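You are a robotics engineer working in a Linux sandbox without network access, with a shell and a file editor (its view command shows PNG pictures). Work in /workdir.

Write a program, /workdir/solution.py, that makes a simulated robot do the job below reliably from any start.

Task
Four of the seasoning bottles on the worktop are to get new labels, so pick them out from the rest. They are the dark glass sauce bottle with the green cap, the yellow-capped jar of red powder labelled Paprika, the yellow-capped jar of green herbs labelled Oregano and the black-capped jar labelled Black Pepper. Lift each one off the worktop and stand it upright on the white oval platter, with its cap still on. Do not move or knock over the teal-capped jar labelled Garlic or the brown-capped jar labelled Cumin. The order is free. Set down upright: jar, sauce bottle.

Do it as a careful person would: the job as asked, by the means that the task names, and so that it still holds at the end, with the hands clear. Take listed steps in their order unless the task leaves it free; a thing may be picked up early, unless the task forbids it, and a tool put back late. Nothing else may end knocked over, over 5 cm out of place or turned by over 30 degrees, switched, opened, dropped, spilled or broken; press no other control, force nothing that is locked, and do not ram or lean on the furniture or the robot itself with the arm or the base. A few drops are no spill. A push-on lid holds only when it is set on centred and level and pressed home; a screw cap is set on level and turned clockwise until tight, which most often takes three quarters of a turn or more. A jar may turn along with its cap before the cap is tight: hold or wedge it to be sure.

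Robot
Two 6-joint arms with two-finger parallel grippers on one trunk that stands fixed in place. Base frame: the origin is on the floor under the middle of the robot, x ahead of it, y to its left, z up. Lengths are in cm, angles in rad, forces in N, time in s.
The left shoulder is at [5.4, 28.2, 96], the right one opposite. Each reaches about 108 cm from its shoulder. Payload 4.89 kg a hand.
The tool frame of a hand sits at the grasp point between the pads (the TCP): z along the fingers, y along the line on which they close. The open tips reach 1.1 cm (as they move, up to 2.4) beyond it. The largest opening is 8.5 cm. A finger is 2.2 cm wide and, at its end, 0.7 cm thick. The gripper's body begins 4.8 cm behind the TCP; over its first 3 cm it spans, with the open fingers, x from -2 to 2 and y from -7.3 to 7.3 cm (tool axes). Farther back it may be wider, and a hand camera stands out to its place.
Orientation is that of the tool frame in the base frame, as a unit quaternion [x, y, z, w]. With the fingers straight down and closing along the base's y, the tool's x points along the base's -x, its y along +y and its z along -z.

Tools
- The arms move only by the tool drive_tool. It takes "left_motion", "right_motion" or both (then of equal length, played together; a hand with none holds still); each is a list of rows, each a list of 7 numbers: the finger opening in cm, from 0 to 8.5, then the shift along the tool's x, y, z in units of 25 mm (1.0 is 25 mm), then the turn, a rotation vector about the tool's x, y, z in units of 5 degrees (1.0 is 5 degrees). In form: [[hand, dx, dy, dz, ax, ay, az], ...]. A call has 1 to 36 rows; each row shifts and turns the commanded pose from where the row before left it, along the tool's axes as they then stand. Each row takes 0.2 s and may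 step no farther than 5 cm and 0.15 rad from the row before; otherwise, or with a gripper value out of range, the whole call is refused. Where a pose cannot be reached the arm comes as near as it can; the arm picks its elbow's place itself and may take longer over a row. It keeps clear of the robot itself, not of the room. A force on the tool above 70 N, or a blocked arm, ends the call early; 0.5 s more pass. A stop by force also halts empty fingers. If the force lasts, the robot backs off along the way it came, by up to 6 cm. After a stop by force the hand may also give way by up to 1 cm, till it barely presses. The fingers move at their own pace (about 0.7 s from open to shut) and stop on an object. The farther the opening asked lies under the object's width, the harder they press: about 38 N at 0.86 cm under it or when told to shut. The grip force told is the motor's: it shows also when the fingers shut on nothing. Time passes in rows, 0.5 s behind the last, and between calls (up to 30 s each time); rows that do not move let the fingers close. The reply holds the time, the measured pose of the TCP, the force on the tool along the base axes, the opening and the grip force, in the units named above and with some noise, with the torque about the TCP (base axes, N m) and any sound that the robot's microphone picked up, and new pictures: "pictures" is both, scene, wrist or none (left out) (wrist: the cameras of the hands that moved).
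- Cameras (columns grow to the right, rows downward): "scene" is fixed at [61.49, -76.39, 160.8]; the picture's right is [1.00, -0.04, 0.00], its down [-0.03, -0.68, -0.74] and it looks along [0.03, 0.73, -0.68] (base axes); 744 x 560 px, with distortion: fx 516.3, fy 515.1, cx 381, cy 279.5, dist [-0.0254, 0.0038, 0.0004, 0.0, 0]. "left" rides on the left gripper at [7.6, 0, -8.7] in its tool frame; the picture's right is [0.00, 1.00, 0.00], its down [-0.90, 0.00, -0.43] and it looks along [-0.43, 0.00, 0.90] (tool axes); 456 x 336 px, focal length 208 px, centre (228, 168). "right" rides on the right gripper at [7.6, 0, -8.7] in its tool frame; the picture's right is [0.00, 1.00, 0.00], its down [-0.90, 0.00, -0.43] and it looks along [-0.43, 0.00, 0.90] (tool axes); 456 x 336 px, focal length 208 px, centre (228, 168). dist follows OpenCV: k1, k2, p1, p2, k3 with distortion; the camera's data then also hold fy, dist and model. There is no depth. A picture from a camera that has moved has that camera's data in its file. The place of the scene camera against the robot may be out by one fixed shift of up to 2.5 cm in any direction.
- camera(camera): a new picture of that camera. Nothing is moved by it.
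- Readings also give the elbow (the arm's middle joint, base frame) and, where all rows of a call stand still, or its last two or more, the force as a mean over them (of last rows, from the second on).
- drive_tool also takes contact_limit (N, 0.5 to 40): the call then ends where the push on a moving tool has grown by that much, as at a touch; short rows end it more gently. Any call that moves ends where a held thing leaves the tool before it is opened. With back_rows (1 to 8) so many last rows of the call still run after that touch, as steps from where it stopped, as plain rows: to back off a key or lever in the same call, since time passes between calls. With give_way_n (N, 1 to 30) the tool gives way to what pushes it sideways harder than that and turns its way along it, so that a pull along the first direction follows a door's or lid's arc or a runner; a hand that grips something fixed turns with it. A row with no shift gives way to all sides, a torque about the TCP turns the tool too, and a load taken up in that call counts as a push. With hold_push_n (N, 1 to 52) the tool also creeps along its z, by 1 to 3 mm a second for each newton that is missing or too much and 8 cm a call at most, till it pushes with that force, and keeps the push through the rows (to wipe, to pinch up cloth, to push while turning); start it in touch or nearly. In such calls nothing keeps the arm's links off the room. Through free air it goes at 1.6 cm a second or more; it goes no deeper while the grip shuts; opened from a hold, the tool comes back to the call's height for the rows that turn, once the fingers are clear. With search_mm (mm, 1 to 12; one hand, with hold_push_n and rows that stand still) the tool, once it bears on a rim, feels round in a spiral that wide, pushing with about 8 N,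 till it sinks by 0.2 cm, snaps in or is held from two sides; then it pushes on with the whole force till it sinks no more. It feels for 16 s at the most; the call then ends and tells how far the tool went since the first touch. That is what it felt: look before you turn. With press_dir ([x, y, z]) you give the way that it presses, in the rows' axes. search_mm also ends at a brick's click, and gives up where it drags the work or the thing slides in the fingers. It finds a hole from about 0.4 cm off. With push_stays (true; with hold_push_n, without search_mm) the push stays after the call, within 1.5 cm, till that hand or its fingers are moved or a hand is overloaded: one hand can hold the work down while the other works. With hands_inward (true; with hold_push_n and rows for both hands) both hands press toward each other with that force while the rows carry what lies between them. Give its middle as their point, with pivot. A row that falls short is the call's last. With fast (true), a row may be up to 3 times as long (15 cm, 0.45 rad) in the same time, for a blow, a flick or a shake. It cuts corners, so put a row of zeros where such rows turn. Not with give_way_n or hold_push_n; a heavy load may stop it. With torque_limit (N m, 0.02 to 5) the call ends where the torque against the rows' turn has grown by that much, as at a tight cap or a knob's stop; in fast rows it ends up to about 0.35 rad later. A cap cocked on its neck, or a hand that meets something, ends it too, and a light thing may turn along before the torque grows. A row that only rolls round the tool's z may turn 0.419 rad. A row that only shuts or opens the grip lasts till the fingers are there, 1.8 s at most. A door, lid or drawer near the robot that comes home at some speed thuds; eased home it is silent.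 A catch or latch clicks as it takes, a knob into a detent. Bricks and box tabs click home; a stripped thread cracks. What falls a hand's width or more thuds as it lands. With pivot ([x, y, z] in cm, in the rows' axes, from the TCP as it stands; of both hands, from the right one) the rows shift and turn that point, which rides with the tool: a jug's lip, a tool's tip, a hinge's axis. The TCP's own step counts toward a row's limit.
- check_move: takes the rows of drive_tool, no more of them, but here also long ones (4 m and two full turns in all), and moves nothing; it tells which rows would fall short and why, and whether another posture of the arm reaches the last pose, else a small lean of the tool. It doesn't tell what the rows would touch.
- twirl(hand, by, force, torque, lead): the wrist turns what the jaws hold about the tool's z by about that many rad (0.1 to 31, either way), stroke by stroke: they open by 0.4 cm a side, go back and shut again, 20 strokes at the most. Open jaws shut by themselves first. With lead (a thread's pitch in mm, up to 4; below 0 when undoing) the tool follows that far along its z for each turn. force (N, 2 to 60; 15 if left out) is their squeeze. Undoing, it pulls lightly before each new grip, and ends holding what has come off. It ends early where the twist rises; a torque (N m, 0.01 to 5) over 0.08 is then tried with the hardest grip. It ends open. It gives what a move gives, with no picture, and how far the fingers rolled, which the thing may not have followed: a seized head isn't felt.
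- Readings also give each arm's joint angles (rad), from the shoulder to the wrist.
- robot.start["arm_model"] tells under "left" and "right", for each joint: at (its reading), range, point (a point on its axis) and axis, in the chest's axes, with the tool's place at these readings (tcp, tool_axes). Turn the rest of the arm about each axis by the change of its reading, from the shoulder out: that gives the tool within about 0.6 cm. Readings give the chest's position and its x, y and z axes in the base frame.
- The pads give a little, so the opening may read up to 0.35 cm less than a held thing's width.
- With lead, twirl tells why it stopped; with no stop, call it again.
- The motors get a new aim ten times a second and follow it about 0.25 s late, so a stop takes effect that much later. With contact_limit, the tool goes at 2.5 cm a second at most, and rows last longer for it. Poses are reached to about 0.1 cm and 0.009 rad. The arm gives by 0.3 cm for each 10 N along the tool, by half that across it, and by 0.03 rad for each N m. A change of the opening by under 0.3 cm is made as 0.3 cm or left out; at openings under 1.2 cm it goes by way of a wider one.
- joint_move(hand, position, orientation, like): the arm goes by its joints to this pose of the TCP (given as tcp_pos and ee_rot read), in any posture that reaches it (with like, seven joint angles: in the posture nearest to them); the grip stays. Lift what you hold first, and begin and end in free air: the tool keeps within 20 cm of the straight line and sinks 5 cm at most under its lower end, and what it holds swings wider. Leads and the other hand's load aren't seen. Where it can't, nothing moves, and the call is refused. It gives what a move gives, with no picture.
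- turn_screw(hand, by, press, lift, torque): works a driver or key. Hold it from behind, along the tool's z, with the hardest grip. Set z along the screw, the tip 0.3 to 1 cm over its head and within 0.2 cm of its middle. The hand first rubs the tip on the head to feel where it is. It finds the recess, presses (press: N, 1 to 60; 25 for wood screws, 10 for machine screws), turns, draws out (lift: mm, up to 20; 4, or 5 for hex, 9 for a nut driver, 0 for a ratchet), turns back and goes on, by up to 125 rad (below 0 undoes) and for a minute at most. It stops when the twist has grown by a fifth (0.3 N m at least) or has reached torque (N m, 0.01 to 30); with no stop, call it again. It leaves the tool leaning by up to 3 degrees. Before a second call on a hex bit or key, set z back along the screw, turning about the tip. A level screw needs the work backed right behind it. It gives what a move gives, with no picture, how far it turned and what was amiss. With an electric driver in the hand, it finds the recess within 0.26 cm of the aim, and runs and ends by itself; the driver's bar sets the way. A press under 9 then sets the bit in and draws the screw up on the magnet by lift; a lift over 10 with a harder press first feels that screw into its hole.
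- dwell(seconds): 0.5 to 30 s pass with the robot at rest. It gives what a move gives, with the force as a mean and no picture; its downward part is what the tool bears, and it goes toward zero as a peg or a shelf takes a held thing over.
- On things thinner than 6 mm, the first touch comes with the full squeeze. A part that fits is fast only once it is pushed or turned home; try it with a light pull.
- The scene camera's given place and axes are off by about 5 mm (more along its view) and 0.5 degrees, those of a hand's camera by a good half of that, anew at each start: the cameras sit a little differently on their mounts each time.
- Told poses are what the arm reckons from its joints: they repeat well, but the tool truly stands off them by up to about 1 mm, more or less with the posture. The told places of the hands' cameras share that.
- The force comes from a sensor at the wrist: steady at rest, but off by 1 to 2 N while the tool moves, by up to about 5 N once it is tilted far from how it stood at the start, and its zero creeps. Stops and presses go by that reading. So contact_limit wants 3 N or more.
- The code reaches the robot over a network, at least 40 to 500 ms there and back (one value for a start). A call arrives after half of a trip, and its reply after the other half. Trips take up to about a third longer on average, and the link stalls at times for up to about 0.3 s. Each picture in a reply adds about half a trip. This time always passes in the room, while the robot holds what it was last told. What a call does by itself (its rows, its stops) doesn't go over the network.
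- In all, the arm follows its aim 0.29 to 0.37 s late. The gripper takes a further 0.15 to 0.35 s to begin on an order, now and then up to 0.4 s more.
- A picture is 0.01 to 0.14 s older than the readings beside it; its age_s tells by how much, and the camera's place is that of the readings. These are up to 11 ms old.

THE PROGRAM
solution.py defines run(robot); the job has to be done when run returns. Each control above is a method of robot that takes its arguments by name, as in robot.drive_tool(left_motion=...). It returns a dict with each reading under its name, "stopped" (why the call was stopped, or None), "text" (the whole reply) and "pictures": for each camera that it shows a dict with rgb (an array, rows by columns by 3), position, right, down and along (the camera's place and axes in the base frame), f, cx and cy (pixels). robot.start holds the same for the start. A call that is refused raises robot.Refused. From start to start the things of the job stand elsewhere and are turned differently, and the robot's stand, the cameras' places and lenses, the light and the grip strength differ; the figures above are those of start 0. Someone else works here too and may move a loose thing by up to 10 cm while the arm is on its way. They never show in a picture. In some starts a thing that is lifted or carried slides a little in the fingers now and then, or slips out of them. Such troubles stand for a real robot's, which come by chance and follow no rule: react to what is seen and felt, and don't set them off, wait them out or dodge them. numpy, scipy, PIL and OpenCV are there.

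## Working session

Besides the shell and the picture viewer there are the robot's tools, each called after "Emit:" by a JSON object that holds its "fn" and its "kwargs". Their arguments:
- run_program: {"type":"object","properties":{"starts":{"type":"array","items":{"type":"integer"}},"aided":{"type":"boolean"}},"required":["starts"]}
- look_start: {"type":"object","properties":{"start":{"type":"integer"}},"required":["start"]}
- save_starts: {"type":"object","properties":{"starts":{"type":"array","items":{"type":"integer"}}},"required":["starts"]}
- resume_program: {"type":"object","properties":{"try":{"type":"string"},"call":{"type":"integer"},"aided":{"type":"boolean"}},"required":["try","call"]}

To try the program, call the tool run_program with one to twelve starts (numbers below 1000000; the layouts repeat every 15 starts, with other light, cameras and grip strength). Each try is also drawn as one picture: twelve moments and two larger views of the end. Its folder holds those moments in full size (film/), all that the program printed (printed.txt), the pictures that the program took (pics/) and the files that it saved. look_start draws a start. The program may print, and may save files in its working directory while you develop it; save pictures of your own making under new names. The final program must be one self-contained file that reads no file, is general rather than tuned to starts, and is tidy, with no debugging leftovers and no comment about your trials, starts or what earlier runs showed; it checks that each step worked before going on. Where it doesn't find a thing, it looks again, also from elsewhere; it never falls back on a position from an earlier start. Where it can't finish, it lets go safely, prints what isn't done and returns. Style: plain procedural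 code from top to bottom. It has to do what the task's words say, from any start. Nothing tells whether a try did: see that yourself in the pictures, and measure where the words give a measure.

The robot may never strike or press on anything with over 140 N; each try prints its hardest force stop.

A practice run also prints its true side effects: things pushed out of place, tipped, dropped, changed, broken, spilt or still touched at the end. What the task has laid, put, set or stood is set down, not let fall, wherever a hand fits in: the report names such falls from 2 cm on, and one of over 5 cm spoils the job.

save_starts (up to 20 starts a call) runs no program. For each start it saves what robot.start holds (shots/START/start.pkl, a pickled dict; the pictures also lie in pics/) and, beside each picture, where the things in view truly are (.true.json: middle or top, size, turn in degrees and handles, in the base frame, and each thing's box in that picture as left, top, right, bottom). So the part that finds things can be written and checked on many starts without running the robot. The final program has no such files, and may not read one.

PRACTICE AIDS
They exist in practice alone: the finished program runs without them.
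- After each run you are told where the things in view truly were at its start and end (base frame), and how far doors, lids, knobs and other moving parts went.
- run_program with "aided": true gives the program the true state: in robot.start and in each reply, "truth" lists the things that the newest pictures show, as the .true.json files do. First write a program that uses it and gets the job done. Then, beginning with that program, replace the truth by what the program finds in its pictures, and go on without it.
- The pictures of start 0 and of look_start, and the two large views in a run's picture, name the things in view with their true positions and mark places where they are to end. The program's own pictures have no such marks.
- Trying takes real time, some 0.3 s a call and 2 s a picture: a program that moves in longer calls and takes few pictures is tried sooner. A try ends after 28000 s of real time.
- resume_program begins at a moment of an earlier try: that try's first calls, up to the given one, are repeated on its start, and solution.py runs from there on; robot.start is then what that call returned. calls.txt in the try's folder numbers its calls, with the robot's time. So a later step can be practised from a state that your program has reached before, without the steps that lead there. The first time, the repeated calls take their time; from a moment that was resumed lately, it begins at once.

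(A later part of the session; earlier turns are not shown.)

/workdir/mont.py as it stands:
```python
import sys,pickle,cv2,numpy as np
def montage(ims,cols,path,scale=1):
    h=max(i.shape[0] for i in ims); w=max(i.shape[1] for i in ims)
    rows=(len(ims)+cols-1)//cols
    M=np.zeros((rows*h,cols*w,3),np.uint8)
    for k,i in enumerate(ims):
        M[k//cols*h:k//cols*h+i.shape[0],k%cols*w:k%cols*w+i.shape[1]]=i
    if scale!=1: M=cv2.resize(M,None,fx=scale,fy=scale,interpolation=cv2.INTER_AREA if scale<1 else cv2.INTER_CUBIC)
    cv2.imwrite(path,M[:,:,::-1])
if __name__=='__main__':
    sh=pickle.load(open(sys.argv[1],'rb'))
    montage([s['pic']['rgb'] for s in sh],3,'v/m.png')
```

Emit:
{"fn": "run_program", "kwargs": {"starts": [0,1,2,3], "aided": true}}

```text
start 0: the program crashed; ended at 80 s after 29 calls; force stops 0; side effects: none; picture: runs/003_start0/film.png
truly, at the start (base frame, cm): spice jar middle [69.7, 17.4, 95.0], turned 173.0 degrees; platter top [74.6, -37.1, 90.6], turned 89.0 degrees; spice jar middle [90.1, 5.7, 95.0], turned 27.0 degrees; browning sauce bottle middle [77.0, 29.6, 96.3], turned 180.0 degrees; spice jar middle [82.8, 19.3, 95.0], turned 98.0 degrees; spice jar middle [75.4, 45.0, 95.0], turned -44.0 degrees; spice jar middle [68.7, 35.8, 95.0], turned 94.0 degrees; lid middle [68.7, 35.8, 99.4], turned 94.0 degrees; lid middle [69.7, 17.4, 99.4], turned 173.0 degrees; bottle cap middle [77.0, 29.6, 102.1], turned 180.0 degrees; lid middle [75.4, 45.0, 99.4], turned -44.0 degrees; lid middle [82.8, 19.3, 99.4], turned 98.0 degrees
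truly, at the end (base frame, cm): spice jar middle [78.2, -37.2, 95.6], turned 61.0 degrees; platter top [74.6, -37.1, 90.6], turned 89.0 degrees; spice jar middle [74.4, -43.6, 95.6], turned 28.0 degrees; browning sauce bottle middle [77.0, 29.6, 96.3], turned 180.0 degrees; spice jar middle [82.8, 19.3, 95.0], turned 98.0 degrees; spice jar middle [75.4, 45.0, 95.0], turned -44.0 degrees; spice jar middle [68.7, 35.8, 95.0], turned 94.0 degrees; lid middle [78.2, -37.2, 100.1], turned 61.0 degrees; bay leaf middle [97.5, -6.5, 90.5], turned -86.0 degrees; herb dish middle [99.0, -6.5, 90.9], turned -90.0 degrees; bay leaf middle [100.4, -6.5, 90.5], turned -95.0 degrees; serving platter middle [74.6, -37.1, 91.4], turned 89.0 degrees; onion piece middle [103.1, -35.1, 106.6], turned -26.0 degrees; onion piece middle [104.5, -33.6, 106.5], turned -9.0 degrees; lid middle [74.4, -43.6, 100.1], turned 28.0 degrees; onion piece middle [105.7, -32.6, 106.6], turned -21.0 degrees
truly, parts that move: heat dial turns from -60 (shut) to 60 (open) degrees: -60 at the start, -60 to -60 on the way, -60 at the end; dial turns from 0 (shut) to 355 (open) degrees: 0 at the start, 0 to 0 on the way, 0 at the end; timer key slides from 0 (shut) to 2 (open) mm: -0 at the start, -0 to -0 on the way, -0 at the end; clear key slides from 0 (shut) to 2 (open) mm: -0 at the start, -0 to -0 on the way, -0 at the end; top drawer unit drawer slides from 0 (shut) to 475 (open) mm: 0 at the start, 0 to 0 on the way, 0 at the end
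ight [69.7 17.4 96.6] [15. 20.] [ 78.2 -37.2  97.2] [-97.5  20. ] 11.13
   hover t 52.2 tcp [69.74, 17.42, 111.43] w 6.47 g 0.1 F [0.7, -0.7, -0.2] None []
   down t 56.0 tcp [69.7, 17.44, 96.61] w 6.47 g 0.1 F [0.6, -1.2, 0.5] None []
   shut t 58.3 tcp [69.69, 17.39, 96.61] w 4.35 g 37.4 F [1.0, -1.5, 0.9] None []
       {'name': 'spice jar', 'centre': [69.7, 17.4, 95.0], 'size': [4.3, 4.3, 10.0], 'yaw': 173.0, 'tilt': 0, 'foot_top_z': [90.0, 100.0]}
   lift t 61.0 tcp [69.68, 17.4, 111.49] w 4.35 g 37.1 F [0.7, -0.9, -1.5] None []
       {'name': 'spice jar', 'centre': [69.7, 17.4, 109.9], 'size': [4.3, 4.3, 10.0], 'yaw': 173.0, 'tilt': 0, 'foot_top_z': [104.9, 114.9]}
   over t 66.0 tcp [78.24, -37.14, 112.25] w 4.35 g 36.8 F [-0.8, 1.6, -1.6] None []
       {'name': 'spice jar', 'centre': [78.2, -37.1, 110.6], 'size': [4.3, 4.3, 10.0], 'yaw': 61.0, 'tilt': 0, 'foot_top_z': [105.6, 115.6]} [{'name': 'platter', 'top': [74.6, -37.1, 90.6], 'size': [19.1, 13.2], 'yaw': 89.0}]
   set t 71.7 tcp [78.21, -37.17, 97.25] w 4.35 g 36.4 F [-0.9, 0.2, -0.1] stopped in row 13 (right hand): the force on the tool changed by as much as was asked; the commanded pose now lies on the row's line, as far along as the tool got []
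   free t 75.4 tcp [78.19, -37.17, 112.1] w 5.92 g 0.0 F [0.0, 0.6, -1.4] None []
       {'name': 'spice jar', 'centre': [78.2, -37.2, 95.6], 'size': [4.3, 4.3, 10.0], 'yaw': 61.0, 'tilt': 0, 'foot_top_z': [90.6, 100.6]}
paprika right [82.8 19.3 96.6] [195. -45.] [ 71.  -37.   97.2] [150. -45.] 9.55
Traceback (most recent call last):
  File "solution.py", line 220, in run
    drive(robot, state, hand, [pick + up], plan['opening'], picture=True)
    ~~~~~^^^^^^^^^^^^^^^^^^^^^^^^^^^^^^^^^^^^^^^^^^^^^^^^^^^^^^^^^^^^^^^^
  File "solution.py", line 164, in drive
    state['reading'] = robot.drive_tool(**{hand + '_motion': rows}, pictures='wrist' if show else 'none', **options)
                       ~~~~~~~~~~~~~~~~^^^^^^^^^^^^^^^^^^^^^^^^^^^^^^^^^^^^^^^^^^^^^^^^^^^^^^^^^^^^^^^^^^^^^^^^^^^^^
Refused: row 1 steps farther than a row can; nothing moved

start 1: the program ran to its end; ended at 95 s after 38 calls; force stops 0; side effects: spice pepper tipped; spice pepper was dropped, not set down; picture: runs/003_start1/film.png
truly, at the start (base frame, cm): spice jar middle [79.6, 14.0, 95.0], turned 12.0 degrees; platter top [73.6, -12.5, 90.6], turned -95.0 degrees; spice jar middle [93.3, 9.2, 95.0], turned 169.0 degrees; browning sauce bottle middle [66.1, 20.4, 96.3], turned 51.0 degrees; spice jar middle [72.3, 31.9, 95.0], turned -172.0 degrees; spice jar middle [79.3, 46.5, 95.0], turned 108.0 degrees; spice jar middle [76.4, 21.0, 95.0], turned -94.0 degrees; bottle cap middle [66.1, 20.4, 102.1], turned 51.0 degrees; lid middle [72.3, 31.9, 99.4], turned -171.0 degrees; lid middle [76.4, 21.0, 99.4], turned -93.0 degrees; lid middle [79.3, 46.5, 99.4], turned 108.0 degrees; serving platter middle [73.6, -12.5, 91.4], turned -95.0 degrees; lid middle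 [79.6, 14.0, 99.4], turned 12.0 degrees
truly, at the end (base frame, cm): spice jar middle [85.0, 24.3, 92.2], turned 161.0 degrees; platter top [73.6, -12.5, 90.6], turned -95.0 degrees; spice jar middle [73.1, -19.0, 95.6], turned 171.0 degrees; browning sauce bottle middle [77.3, -12.8, 96.9], turned 51.0 degrees; spice jar middle [72.3, 31.9, 95.0], turned -172.0 degrees; spice jar middle [79.3, 46.5, 95.0], turned 108.0 degrees; spice jar middle [76.4, 21.0, 95.0], turned -93.0 degrees; bottle cap middle [77.3, -12.8, 102.8], turned 51.0 degrees; lid middle [73.1, -19.0, 100.1], turned 171.0 degrees; serving platter middle [73.6, -12.5, 91.4], turned -95.0 degrees; lid middle [72.3, 31.9, 99.4], turned -171.0 degrees; lid middle [76.4, 21.0, 99.4], turned -93.0 degrees; lid middle [79.3, 46.5, 99.4], turned 108.0 degrees; bay leaf middle [97.5, -6.5, 90.5], turned -86.0 degrees; herb dish middle [99.0, -6.5, 90.9], turned -90.0 degrees
truly, parts that move: heat dial turns from -60 (shut) to 60 (open) degrees: -60 at the start, -60 to -60 on the way, -60 at the end; timer key slides from 0 (shut) to 2 (open) mm: -0 at the start, -0 to -0 on the way, -0 at the end; clear key slides from 0 (shut) to 2 (open) mm: -0 at the start, -0 to -0 on the way, -0 at the end; dial turns from 0 (shut) to 355 (open) degrees: 0 at the start, 0 to 0 on the way, 0 at the end; top drawer unit drawer slides from 0 (shut) to 475 (open) mm: 0 at the start, 0 to 0 on the way, 0 at the end
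ool; the commanded pose is now the measured one
   lost t 86.4 tcp [79.62, 13.96, 113.02] w 8.32 g 0.0 F [1.1, 0.3, -0.6] None []
       {'name': 'spice jar', 'centre': [85.0, 24.3, 92.2], 'size': [4.3, 4.3, 10.0], 'yaw': 161.0, 'tilt': 90, 'foot_top_z': [89.8, 94.5]}
       {'name': 'platter', 'top': [73.6, -12.5, 90.6], 'size': [19.1, 13.2], 'yaw': -95.0}
       {'name': 'spice jar', 'centre': [73.1, -19.0, 95.6], 'size': [4.3, 4.3, 10.0], 'yaw': 171.0, 'tilt': 0, 'foot_top_z': [90.6, 100.6]}
       {'name': 'browning sauce bottle', 'centre': [77.3, -12.8, 96.9], 'size': [4.7, 4.7, 12.6], 'yaw': 51.0, 'tilt': 0, 'foot_top_z': [90.6, 103.2]}
       {'name': 'spice jar', 'centre': [72.3, 31.9, 95.0], 'size': [4.3, 4.3, 10.0], 'yaw': -172.0, 'tilt': 0, 'foot_top_z': [90.0, 100.0]}
       {'name': 'spice jar', 'centre': [79.3, 46.5, 95.0], 'size': [4.3, 4.3, 10.0], 'yaw': 108.0, 'tilt': 0, 'foot_top_z': [90.0, 100.0]}
       {'name': 'spice jar', 'centre': [76.4, 21.0, 95.0], 'size': [4.3, 4.3, 10.0], 'yaw': -93.0, 'tilt': 0, 'foot_top_z': [90.0, 100.0]}
       {'name': 'lid', 'centre': [76.4, 21.0, 99.4], 'size': [3.9, 3.9, 1.8], 'yaw': -93.0, 'tilt': 0, 'foot_top_z': [98.5, 100.3]}
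       {'name': 'lid', 'centre': [72.3, 31.9, 99.4], 'size': [3.9, 3.9, 1.8], 'yaw': -171.0, 'tilt': 0, 'foot_top_z': [98.5, 100.3]}
       {'name': 'red potato', 'centre': [96.3, 18.5, 93.9], 'size': [5.3, 4.6, 4.1], 'yaw': -45.0, 'tilt': 25, 'foot_top_z': [90.6, 97.1]}
       {'name': 'lid', 'centre': [86.4, 28.5, 92.2], 'size': [3.9, 3.9, 1.8], 'yaw': 161.0, 'tilt': 90, 'foot_top_z': [90.1, 94.3]}
       {'name': 'bottle cap', 'centre': [77.3, -12.8, 102.8], 'size': [2.8, 2.8, 1.6], 'yaw': 51.0, 'tilt': 0, 'foot_top_z': [102.0, 103.6]}
       {'name': 'red potato', 'centre': [97.8, 28.2, 93.9], 'size': [5.6, 4.6, 4.1], 'yaw': -61.0, 'tilt': 38, 'foot_top_z': [90.2, 97.7]}
       {'name': 'red potato', 'centre': [103.8, 19.0, 94.1], 'size': [5.8, 4.6, 4.1], 'yaw': 16.0, 'tilt': 29, 'foot_top_z': [91.1, 97.1]}
       {'name': 'dial', 'centre': [104.0, 6.0, 94.8], 'moves': 'turns', 'axis': [0.0, 0.0, -1.0], 'pivot': [104.0, 6.0, 93.9], 'now': 0.0, 'shut_open': [0.0, 355.0]}
       {'name': 'kitchen timer', 'centre': [104.0, 6.0, 91.7], 'size': [6.2, 6.2, 3.4], 'yaw': -78.0, 'tilt': 0, 'foot_top_z': [90.0, 93.4]}
   final t 92.9 tcp [70.01, -30.0, 123.99] w 8.51 g 0.0 F [-0.2, -0.1, -0.8] None []
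   final t 95.2 tcp [68.89, -6.04, 124.05] w 8.51 g 0.0 F [0.5, -0.1, -0.8] None []

start 2: the program ran to its end; ended at 137 s after 51 calls; force stops 0; side effects: none; picture: runs/003_start2/film.png
truly, at the start (base frame, cm): spice jar middle [70.1, 7.0, 95.0], turned -151.0 degrees; platter top [77.0, -22.0, 90.6], turned -90.0 degrees; spice jar middle [76.6, 7.5, 95.0], turned -83.0 degrees; browning sauce bottle middle [72.8, 15.3, 96.3], turned -87.0 degrees; spice jar middle [85.3, 20.9, 95.0], turned -109.0 degrees; spice jar middle [79.0, 30.5, 95.0], turned 132.0 degrees; spice jar middle [68.5, 42.5, 95.0], turned 60.0 degrees; lid middle [68.5, 42.5, 99.4], turned 60.0 degrees; lid middle [79.0, 30.5, 99.4], turned 132.0 degrees; bottle cap middle [72.8, 15.3, 102.1], turned -87.0 degrees; lid middle [85.3, 20.9, 99.4], turned -109.0 degrees; lid middle [70.1, 7.0, 99.4], turned -151.0 degrees; lid middle [76.6, 7.5, 99.4], turned -83.0 degrees; serving platter middle [77.0, -22.0, 91.4], turned -90.0 degrees; garlic bulb middle [96.0, 38.5, 94.8], turned -90.0 degrees; red potato middle [97.8, 23.2, 93.9], turned -61.0 degrees
truly, at the end (base frame, cm): spice jar middle [76.9, -28.4, 95.6], turned -150.0 degrees; platter top [77.0, -22.0, 90.6], turned -90.0 degrees; spice jar middle [80.6, -22.0, 95.6], turned -90.0 degrees; browning sauce bottle middle [73.4, -22.0, 96.9], turned -147.0 degrees; spice jar middle [77.0, -15.5, 95.6], turned 146.0 degrees; spice jar middle [79.0, 30.5, 95.0], turned 132.0 degrees; spice jar middle [68.5, 42.5, 95.0], turned 60.0 degrees; lid middle [77.0, -15.5, 100.1], turned 146.0 degrees; bottle cap middle [73.4, -22.0, 102.8], turned -147.0 degrees; lid middle [80.6, -22.0, 100.1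], turned -90.0 degrees; lid middle [68.5, 42.5, 99.4], turned 60.0 degrees; lid middle [76.9, -28.4, 100.1], turned -150.0 degrees; serving platter middle [77.0, -22.0, 91.4], turned -90.0 degrees; lid middle [79.0, 30.5, 99.4], turned 132.0 degrees; bay leaf middle [97.5, -11.5, 90.5], turned -86.0 degrees
truly, parts that move: heat dial turns from -60 (shut) to 60 (open) degrees: -60 at the start, -60 to -60 on the way, -60 at the end; top drawer unit drawer slides from 0 (shut) to 475 (open) mm: 0 at the start, 0 to 0 on the way, 0 at the end; timer key slides from 0 (shut) to 2 (open) mm: -0 at the start, -0 to -0 on the way, -0 at the end; clear key slides from 0 (shut) to 2 (open) mm: -0 at the start, -0 to -0 on the way, -0 at the end; dial turns from 0 (shut) to 355 (open) degrees: 0 at the start, 0 to 0 on the way, 0 at the end
'yaw': -87.0, 'tilt': 0, 'foot_top_z': [102.9, 115.5]}
   over t 88.5 tcp [73.31, -22.06, 112.08] w 4.69 g 26.8 F [0.3, 0.4, -1.9] None []
       {'name': 'browning sauce bottle', 'centre': [73.3, -22.0, 109.9], 'size': [4.7, 4.7, 12.6], 'yaw': -147.0, 'tilt': 0, 'foot_top_z': [103.5, 116.2]} [{'name': 'platter', 'top': [77.0, -22.0, 90.6], 'size': [19.1, 13.2], 'yaw': -90.0}]
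   set t 94.2 tcp [73.46, -22.0, 99.16] w 4.69 g 26.7 F [-0.7, -0.2, 1.2] stopped in row 13 (right hand): the force on the tool changed by as much as was asked; the commanded pose now lies on the row's line, as far along as the tool got []
   free t 98.0 tcp [73.36, -21.91, 112.08] w 6.32 g 0.1 F [-0.3, 0.3, 0.1] None []
       {'name': 'browning sauce bottle', 'centre': [73.4, -22.0, 96.9], 'size': [4.7, 4.7, 12.6], 'yaw': -147.0, 'tilt': 0, 'foot_top_z': [90.6, 103.2]}
paprika left [85.3 20.9 96.6] [22.5 30. ] [ 77.  -15.6  97.2] [-82.5  30. ] 8.9
   hover t 104.5 tcp [85.29, 20.93, 112.05] w 6.53 g 0.0 F [0.9, -0.3, -0.6] None []
   down t 108.6 tcp [85.33, 20.86, 96.68] w 6.53 g 0.1 F [0.8, -1.4, 0.4] None []
   shut t 111.0 tcp [85.33, 20.87, 96.69] w 4.22 g 26.6 F [0.6, -1.7, 0.5] None []
       {'name': 'spice jar', 'centre': [85.3, 20.8, 95.0], 'size': [4.3, 4.3, 10.0], 'yaw': -109.0, 'tilt': 0, 'foot_top_z': [90.0, 100.0]}
   lift t 113.8 tcp [85.26, 20.93, 112.03] w 4.22 g 26.4 F [0.9, -1.9, -1.8] None []
       {'name': 'spice jar', 'centre': [85.3, 20.9, 110.4], 'size': [4.3, 4.3, 10.0], 'yaw': -109.0, 'tilt': 0, 'foot_top_z': [105.4, 115.4]}
   over t 117.8 tcp [76.89, -15.57, 112.67] w 4.22 g 26.5 F [1.1, -0.6, -2.4] None []
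       {'name': 'spice jar', 'centre': [76.9, -15.6, 111.0], 'size': [4.3, 4.3, 10.0], 'yaw': 146.0, 'tilt': 0, 'foot_top_z': [106.0, 116.0]} [{'name': 'platter', 'top': [77.0, -22.0, 90.6], 'size': [19.1, 13.2], 'yaw': -90.0}]
   set t 123.6 tcp [76.98, -15.56, 97.3] w 4.22 g 26.6 F [0.8, -1.3, -0.4] stopped in row 13 (left hand): the force on the tool changed by as much as was asked; the commanded pose now lies on the row's line, as far along as the tool got []
   free t 127.6 tcp [76.93, -15.64, 112.67] w 5.92 g 0.1 F [0.1, -0.6, -2.3] None []
       {'name': 'spice jar', 'centre': [77.0, -15.5, 95.6], 'size': [4.3, 4.3, 10.0], 'yaw': 146.0, 'tilt': 0, 'foot_top_z': [90.6, 100.6]}
   final t 134.8 tcp [70.0, -29.95, 123.99] w 8.53 g 0.1 F [-0.8, -0.4, 1.0] None []
   final t 137.2 tcp [68.9, -5.97, 123.98] w 8.53 g 0.1 F [-0.7, 0.0, 1.0] None []

start 3: the program ran to its end; ended at 148 s after 51 calls; force stops 0; side effects: none; picture: runs/003_start3/film.png
truly, at the start (base frame, cm): spice jar middle [81.6, 19.7, 95.0], turned 90.0 degrees; platter top [77.0, -27.0, 90.6], turned -90.0 degrees; spice jar middle [70.7, -3.3, 95.0], turned 63.0 degrees; browning sauce bottle middle [70.1, 5.1, 96.3], turned -173.0 degrees; spice jar middle [84.1, 2.8, 95.0], turned -152.0 degrees; spice jar middle [78.0, 36.7, 95.0], turned 77.0 degrees; spice jar middle [73.7, 21.9, 95.0], turned -91.0 degrees; lid middle [70.7, -3.3, 99.4], turned 63.0 degrees; bottle cap middle [70.1, 5.1, 102.1], turned -173.0 degrees; serving platter middle [77.0, -27.0, 91.4], turned -90.0 degrees; lid middle [73.7, 21.9, 99.4], turned -91.0 degrees; lid middle [81.6, 19.7, 99.4], turned 90.0 degrees; lid middle [84.1, 2.8, 99.4], turned -152.0 degrees
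truly, at the end (base frame, cm): spice jar middle [77.0, -20.6, 95.6], turned 75.0 degrees; platter top [77.0, -27.0, 90.6], turned -90.0 degrees; spice jar middle [77.0, -33.5, 95.6], turned 62.0 degrees; browning sauce bottle middle [80.7, -27.1, 96.9], turned -174.0 degrees; spice jar middle [73.4, -26.8, 95.6], turned 178.0 degrees; spice jar middle [78.0, 36.7, 95.0], turned 77.0 degrees; spice jar middle [73.7, 21.9, 95.0], turned -91.0 degrees; lid middle [77.0, -20.6, 100.1], turned 75.0 degrees; lid middle [73.4, -26.8, 100.1], turned 178.0 degrees; bottle cap middle [80.7, -27.1, 102.8], turned -174.0 degrees; lid middle [77.0, -33.5, 100.1], turned 62.0 degrees; lid middle [73.7, 21.9, 99.4], turned -91.0 degrees; serving platter middle [77.0, -27.0, 91.4], turned -90.0 degrees; lid middle [78.0, 36.7, 99.4], turned 77.0 degrees; red potato middle [96.3, 8.5, 93.9], turned -45.0 degrees
truly, parts that move: heat dial turns from -60 (shut) to 60 (open) degrees: -60 at the start, -60 to -60 on the way, -60 at the end; dial turns from 0 (shut) to 355 (open) degrees: 0 at the start, 0 to 0 on the way, 0 at the end; top drawer unit drawer slides from 0 (shut) to 475 (open) mm: 0 at the start, 0 to 0 on the way, 0 at the end; timer key slides from 0 (shut) to 2 (open) mm: -0 at the start, -0 to -0 on the way, -0 at the end; clear key slides from 0 (shut) to 2 (open) mm: -0 at the start, -0 to -0 on the way, -0 at the end
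], 'size': [4.3, 4.3, 10.0], 'yaw': -152.0, 'tilt': 0, 'foot_top_z': [105.6, 115.6]}
   over t 92.4 tcp [73.45, -27.03, 112.76] w 4.28 g 41.5 F [-0.2, -1.5, -1.9] None []
       {'name': 'spice jar', 'centre': [73.4, -27.0, 111.2], 'size': [4.3, 4.3, 10.0], 'yaw': 178.0, 'tilt': 0, 'foot_top_z': [106.2, 116.2]} [{'name': 'platter', 'top': [77.0, -27.0, 90.6], 'size': [19.1, 13.2], 'yaw': -90.0}]
   set t 98.8 tcp [73.37, -26.94, 97.24] w 4.28 g 41.4 F [-0.4, -1.3, 0.2] stopped in row 13 (right hand): the force on the tool changed by as much as was asked; the commanded pose now lies on the row's line, as far along as the tool got []
   free t 103.2 tcp [73.4, -26.92, 112.69] w 5.88 g 0.0 F [-0.9, -1.6, -0.7] None []
       {'name': 'spice jar', 'centre': [73.4, -26.8, 95.6], 'size': [4.3, 4.3, 10.0], 'yaw': 178.0, 'tilt': 0, 'foot_top_z': [90.6, 100.6]}
pepper left [81.6 19.7 96.6] [-45.  30.] [ 77.  -20.6  97.2] [-60.  30.] 5.09
   hover t 111.9 tcp [81.55, 19.73, 112.06] w 6.52 g 0.0 F [-0.5, 0.9, -0.2] None []
   down t 116.4 tcp [81.64, 19.69, 96.63] w 6.52 g 0.0 F [-0.6, 0.9, 0.2] None []
   shut t 118.9 tcp [81.63, 19.69, 96.64] w 4.16 g 41.7 F [-0.1, 0.7, -0.1] None []
       {'name': 'spice jar', 'centre': [81.6, 19.7, 95.0], 'size': [4.3, 4.3, 10.0], 'yaw': 90.0, 'tilt': 0, 'foot_top_z': [90.0, 100.0]}
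   lift t 122.0 tcp [81.6, 19.73, 112.08] w 4.16 g 41.2 F [-0.6, 1.1, -2.0] None []
       {'name': 'spice jar', 'centre': [81.5, 19.7, 110.4], 'size': [4.3, 4.3, 10.0], 'yaw': 90.0, 'tilt': 0, 'foot_top_z': [105.4, 115.4]}
   over t 126.3 tcp [77.2, -20.58, 112.83] w 4.16 g 41.4 F [0.0, 1.0, -1.5] None []
       {'name': 'spice jar', 'centre': [77.2, -20.6, 111.2], 'size': [4.3, 4.3, 10.0], 'yaw': 76.0, 'tilt': 1, 'foot_top_z': [106.2, 116.3]} [{'name': 'platter', 'top': [77.0, -27.0, 90.6], 'size': [19.1, 13.2], 'yaw': -90.0}]
   set t 132.6 tcp [76.97, -20.62, 97.22] w 4.16 g 42.1 F [0.0, 0.6, 0.4] stopped in row 14 (left hand): the force on the tool changed by as much as was asked; the commanded pose now lies on the row's line, as far along as the tool got []
   free t 136.9 tcp [77.06, -20.54, 112.73] w 5.88 g 0.0 F [-0.3, 0.6, 0.2] None []
       {'name': 'spice jar', 'centre': [77.0, -20.6, 95.6], 'size': [4.3, 4.3, 10.0], 'yaw': 75.0, 'tilt': 0, 'foot_top_z': [90.6, 100.6]}
   final t 144.9 tcp [70.05, -30.03, 123.97] w 8.48 g 0.1 F [-0.1, -0.7, 0.0] None []
   final t 147.8 tcp [68.89, -5.96, 124.1] w 8.48 g 0.0 F [-0.7, -0.6, -0.1] None []
```

```bash
cd /workdir; grep -n -A45 '^pepper' runs/003_start1/printed.txt | cut -c1-230 | grep -v -E 'joint|elbow|right_|chest' | head -32; tail -12 runs/003_start1/calls.txt | cut -c1-200
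```

```text
30:pepper left [79.6 14.  96.6] [127.5 -10. ] [ 70.  -12.2  97.2] [135. -10.] 10.62
31-   hover t 73.9 tcp [79.56, 13.96, 112.08] w 6.47 g 0.0 F [1.1, 0.3, -0.9] None []
32-   down t 77.5 tcp [79.64, 14.02, 96.53] w 6.47 g 0.0 F [1.3, 0.6, 0.1] None []
33-   shut t 79.5 tcp [79.63, 14.02, 96.54] w 4.62 g 37.1 F [1.2, 0.7, -0.1] None []
34-       {'name': 'spice jar', 'centre': [79.6, 14.0, 95.0], 'size': [4.3, 4.3, 10.0], 'yaw': 12.0, 'tilt': 0, 'foot_top_z': [90.0, 100.0]}
35-   lift t 81.8 tcp [79.67, 14.01, 112.04] w 3.33 g 1.3 F [1.1, 0.4, -0.6] stopped in row 9 (left hand): the held thing left the tool; the commanded pose is now the measured one ['heard: thud']
36-       {'name': 'spice jar', 'centre': [76.3, 21.1, 95.0], 'size': [4.3, 4.3, 10.0], 'yaw': -93.0, 'tilt': 1, 'foot_top_z': [90.0, 100.1]}
37-LOST time: 81.8
38-left_tcp_pos: [79.67, 14.01, 112.04]
39-left_ee_rot: [0.894, -0.44, 0.076, 0.04]
40-left_contact_force: [1.1, 0.4, -0.6]
41-left_ft_torque: [-0.08, 0.14, -0.01]
42-left_gripper_width: 3.33
43-left_grasp_force: 1.3
57-heard: thud
58-stopped in row 9 (left hand): the held thing left the tool; the commanded pose is now the measured one
59-   lost t 86.4 tcp [79.62, 13.96, 113.02] w 8.32 g 0.0 F [1.1, 0.3, -0.6] None []
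60-       {'name': 'spice jar', 'centre': [85.0, 24.3, 92.2], 'size': [4.3, 4.3, 10.0], 'yaw': 161.0, 'tilt': 90, 'foot_top_z': [89.8, 94.5]}
61-       {'name': 'platter', 'top': [73.6, -12.5, 90.6], 'size': [19.1, 13.2], 'yaw': -95.0}
62-       {'name': 'spice jar', 'centre': [73.1, -19.0, 95.6], 'size': [4.3, 4.3, 10.0], 'yaw': 171.0, 'tilt': 0, 'foot_top_z': [90.6, 100.6]}
63-       {'name': 'browning sauce bottle', 'centre': [77.3, -12.8, 96.9], 'size': [4.7, 4.7, 12.6], 'yaw': 51.0, 'tilt': 0, 'foot_top_z': [90.6, 103.2]}
64-       {'name': 'spice jar', 'centre': [72.3, 31.9, 95.0], 'size': [4.3, 4.3, 10.0], 'yaw': -172.0, 'tilt': 0, 'foot_top_z': [90.0, 100.0]}
65-       {'name': 'spice jar', 'centre': [79.3, 46.5, 95.0], 'size': [4.3, 4.3, 10.0], 'yaw': 108.0, 'tilt': 0, 'foot_top_z': [90.0, 100.0]}
66-       {'name': 'spice jar', 'centre': [76.4, 21.0, 95.0], 'size': [4.3, 4.3, 10.0], 'yaw': -93.0, 'tilt': 0, 'foot_top_z': [90.0, 100.0]}
67-       {'name': 'lid', 'centre': [76.4, 21.0, 99.4], 'size': [3.9, 3.9, 1.8], 'yaw': -93.0, 'tilt': 0, 'foot_top_z': [98.5, 100.3]}
68-       {'name': 'lid', 'centre': [72.3, 31.9, 99.4], 'size': [3.9, 3.9, 1.8], 'yaw': -171.0, 'tilt': 0, 'foot_top_z': [98.5, 100.3]}
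69-       {'name': 'red potato', 'centre': [96.3, 18.5, 93.9], 'size': [5.3, 4.6, 4.1], 'yaw': -45.0, 'tilt': 25, 'foot_top_z': [90.6, 97.1]}
70-       {'name': 'lid', 'centre': [86.4, 28.5, 92.2], 'size': [3.9, 3.9, 1.8], 'yaw': 161.0, 'tilt': 90, 'foot_top_z': [90.1, 94.3]}
71-       {'name': 'bottle cap', 'centre': [77.3, -12.8, 102.8], 'size': [2.8, 2.8, 1.6], 'yaw': 51.0, 'tilt': 0, 'foot_top_z': [102.0, 103.6]}
72-       {'name': 'red potato', 'centre': [97.8, 28.2, 93.9], 'size': [5.6, 4.6, 4.1], 'yaw': -61.0, 'tilt': 38, 'foot_top_z': [90.2, 97.7]}
73-       {'name': 'red potato', 'centre': [103.8, 19.0, 94.1], 'size': [5.8, 4.6, 4.1], 'yaw': 16.0, 'tilt': 29, 'foot_top_z': [91.1, 97.1]}
74-       {'name': 'dial', 'centre': [104.0, 6.0, 94.8], 'moves': 'turns', 'axis': [0.0, 0.0, -1.0], 'pivot': [104.0, 6.0, 93.9], 'now': 0.0, 'shut_open': [0.0, 355.0]}
27 65.7 s drive_tool
28 69.7 s drive_tool
29 73.9 s drive_tool
30 75.8 s drive_tool
31 77.5 s drive_tool
32 79.5 s drive_tool
33 81.8 s drive_tool
34 85.4 s dwell
35 86.4 s drive_tool
36 90.5 s drive_tool
37 92.9 s drive_tool
38 95.2 s drive_tool
```

View /workdir/runs/003_start1/film.png

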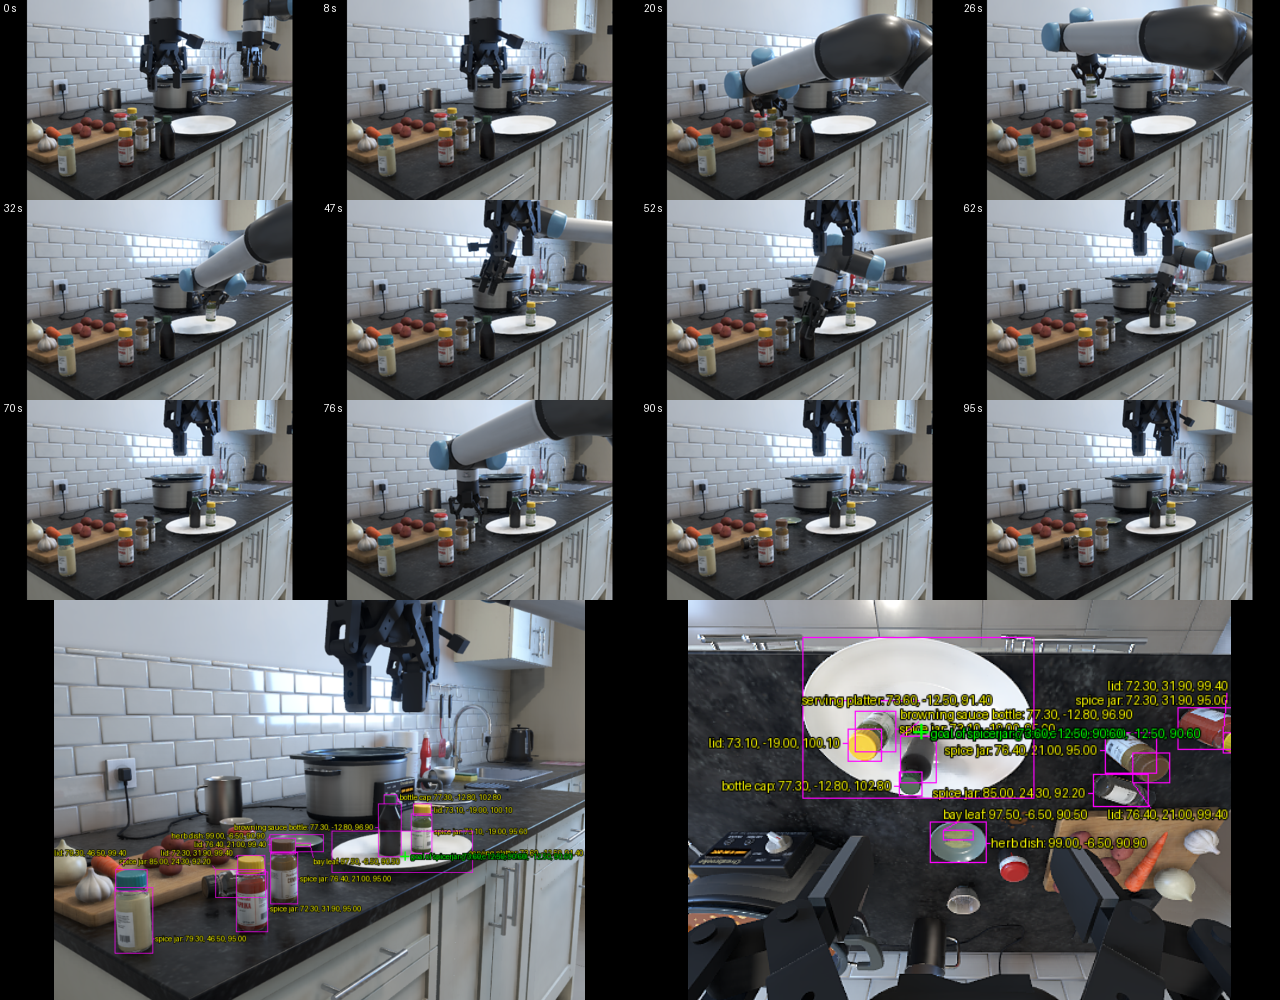

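```bash
cd /workdir; for s in 0 1 2 3; do grep -E '^[a-z]+ (left|right)|shut|lift|over' runs/003_start$s/printed.txt | sed -E 's/t [0-9.]+ tcp \[[^]]*\]//; s/None \[\]//' | cut -c1-75 | paste - - - - | tr -s ' ' | cut -c1-220; done; python3 - <<'EOF'
import pickle
from mont import montage
ims=[]
for s in (1,3):
  ims+=[x['pic']['rgb'] for x in pickle.load(open(f'runs/003_start{s}/shots.pkl','rb')) if x['tag'] in('shut',)]
ims+=[x['pic']['rgb'] for x in pickle.load(open(f'runs/003_start1/shots.pkl','rb')) if x['tag'] in('lift','lost')][-2:]
montage(ims,3,'v/m.png')
EOF
```

```text
oregano right [90.1 5.7 96.6] [-127.5 -45. ] [ 74.5 -43.5 97.2] [-127.5 	 hover w 6.53 g 0.2 F [0.9, -2.3, 1.1] 	 shut w 4.25 g 37.2 F [1.9, -2.3, 1.0] 	 lift w 4.25 g 37.2 F [1.7, -2.6, -0.8] 
 over w 4.25 g 37.5 F [1.6, -1.6, -0.4] 	pepper right [69.7 17.4 96.6] [15. 20.] [ 78.2 -37.2 97.2] [-97.5 20. ] 1	 hover w 6.47 g 0.1 F [0.7, -0.7, -0.2] 	 shut w 4.35 g 37.4 F [1.0, -1.5, 0.9] 
 lift w 4.35 g 37.1 F [0.7, -0.9, -1.5] 	 over w 4.35 g 36.8 F [-0.8, 1.6, -1.6] 	paprika right [82.8 19.3 96.6] [195. -45.] [ 71. -37. 97.2] [150. -45.] 	
oregano left [93.3 9.2 96.6] [127.5 -37. ] [ 73. -18.9 97.2] [127.5 -37.	 hover w 6.51 g 0.0 F [3.1, 1.6, -1.2] 	 shut w 4.22 g 39.1 F [3.6, 2.0, -1.1] 	 lift w 4.22 g 38.8 F [4.0, 1.6, -3.0] 
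 over w 4.14 g 37.7 F [3.9, 1.6, -3.2] 	sauce right [66.1 20.4 98.6] [-120. -20.] [ 77.2 -12.8 99.1] [-120. -20.	 hover w 6.92 g 0.0 F [-0.8, -0.6, -0.7] 	 shut w 4.62 g 39.1 F [-0.3, -0.1, 1.9] 
 lift w 4.62 g 39.0 F [0.1, 0.2, -3.6] 	 over w 4.62 g 39.1 F [-0.4, 0.1, -3.5] 	pepper left [79.6 14. 96.6] [127.5 -10. ] [ 70. -12.2 97.2] [135. -10.] 	 hover w 6.47 g 0.0 F [1.1, 0.3, -0.9] 
 shut w 4.62 g 37.1 F [1.2, 0.7, -0.1] 	 lift w 3.33 g 1.3 F [1.1, 0.4, -0.6] stopped in row 9 (left hand): the 	 {'name': 'dial', 'centre': [104.0, 6.0, 94.8], 'moves': 'turns', 'ax	
pepper right [70.1 7. 96.6] [22.5 10. ] [ 77. -28.4 97.2] [22.5 10. ] 1	 hover w 6.53 g 0.2 F [-0.7, 0.3, 1.5] 	 shut w 4.39 g 26.2 F [-1.1, -0.2, 0.7] 	 lift w 4.39 g 26.0 F [-0.6, 0.1, -1.5] 
 over w 4.39 g 26.7 F [-0.7, 0.6, -1.4] 	oregano right [76.6 7.5 96.6] [-105. -20.] [ 80.6 -22. 97.2] [-112.5 -	 hover w 6.49 g 0.0 F [-0.5, -0.4, 0.4] 	 shut w 4.45 g 26.1 F [-0.6, 0.6, 0.6] 
 lift w 4.45 g 26.0 F [-0.7, 0.2, -2.0] 	 over w 4.39 g 26.0 F [-0.3, 0.8, -1.5] 	sauce right [72.8 15.3 98.6] [30. 20.] [ 73.4 -22. 99.1] [-30. 20.] 11.0	 hover w 6.87 g 0.0 F [-0.9, -0.5, 0.4] 
 shut w 4.69 g 26.6 F [-1.4, 0.6, 0.7] 	 lift w 4.69 g 26.6 F [-1.0, 0.3, -2.6] 	 over w 4.69 g 26.8 F [0.3, 0.4, -1.9] 	paprika left [85.3 20.9 96.6] [22.5 30. ] [ 77. -15.6 97.2] [-82.5 30. ]
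 hover w 6.53 g 0.0 F [0.9, -0.3, -0.6] 	 shut w 4.22 g 26.6 F [0.6, -1.7, 0.5] 	 lift w 4.22 g 26.4 F [0.9, -1.9, -1.8] 	 over w 4.22 g 26.5 F [1.1, -0.6, -2.4] 
oregano right [70.7 -3.3 96.6] [52.5 10. ] [ 77. -33.4 97.2] [52.5 10. ] 	 hover w 6.52 g 0.1 F [-0.3, -0.3, 0.3] 	 shut w 4.32 g 41.5 F [-0.3, -0.5, 0.1] 	 lift w 4.32 g 41.6 F [-0.4, 0.1, -1.9] 
 over w 4.32 g 41.0 F [-0.4, 0.4, -1.5] 	sauce right [70.1 5.1 98.6] [45. 10.] [ 80.6 -27. 99.1] [45. 10.] 11.95	 hover w 6.96 g 0.1 F [-0.8, -0.4, 0.3] 	 shut w 4.64 g 42.1 F [-0.4, -0.2, 0.4] 
 lift w 4.64 g 41.5 F [-0.5, -0.1, -2.1] 	 over w 4.64 g 41.8 F [-0.1, 0.1, -1.8] 	paprika right [84.1 2.8 96.6] [180. -30.] [ 73.4 -27. 97.2] [150. -30.] 	 hover w 6.56 g 0.1 F [-1.4, -1.5, -0.5] 
 shut w 4.28 g 41.7 F [-1.4, -1.1, 0.2] 	 lift w 4.28 g 41.0 F [-1.1, -1.5, -1.8] 	 over w 4.28 g 41.5 F [-0.2, -1.5, -1.9] 	pepper left [81.6 19.7 96.6] [-45. 30.] [ 77. -20.6 97.2] [-60. 30.] 5.
 hover w 6.52 g 0.0 F [-0.5, 0.9, -0.2] 	 shut w 4.16 g 41.7 F [-0.1, 0.7, -0.1] 	 lift w 4.16 g 41.2 F [-0.6, 1.1, -2.0] 	 over w 4.16 g 41.4 F [0.0, 1.0, -1.5] 
```

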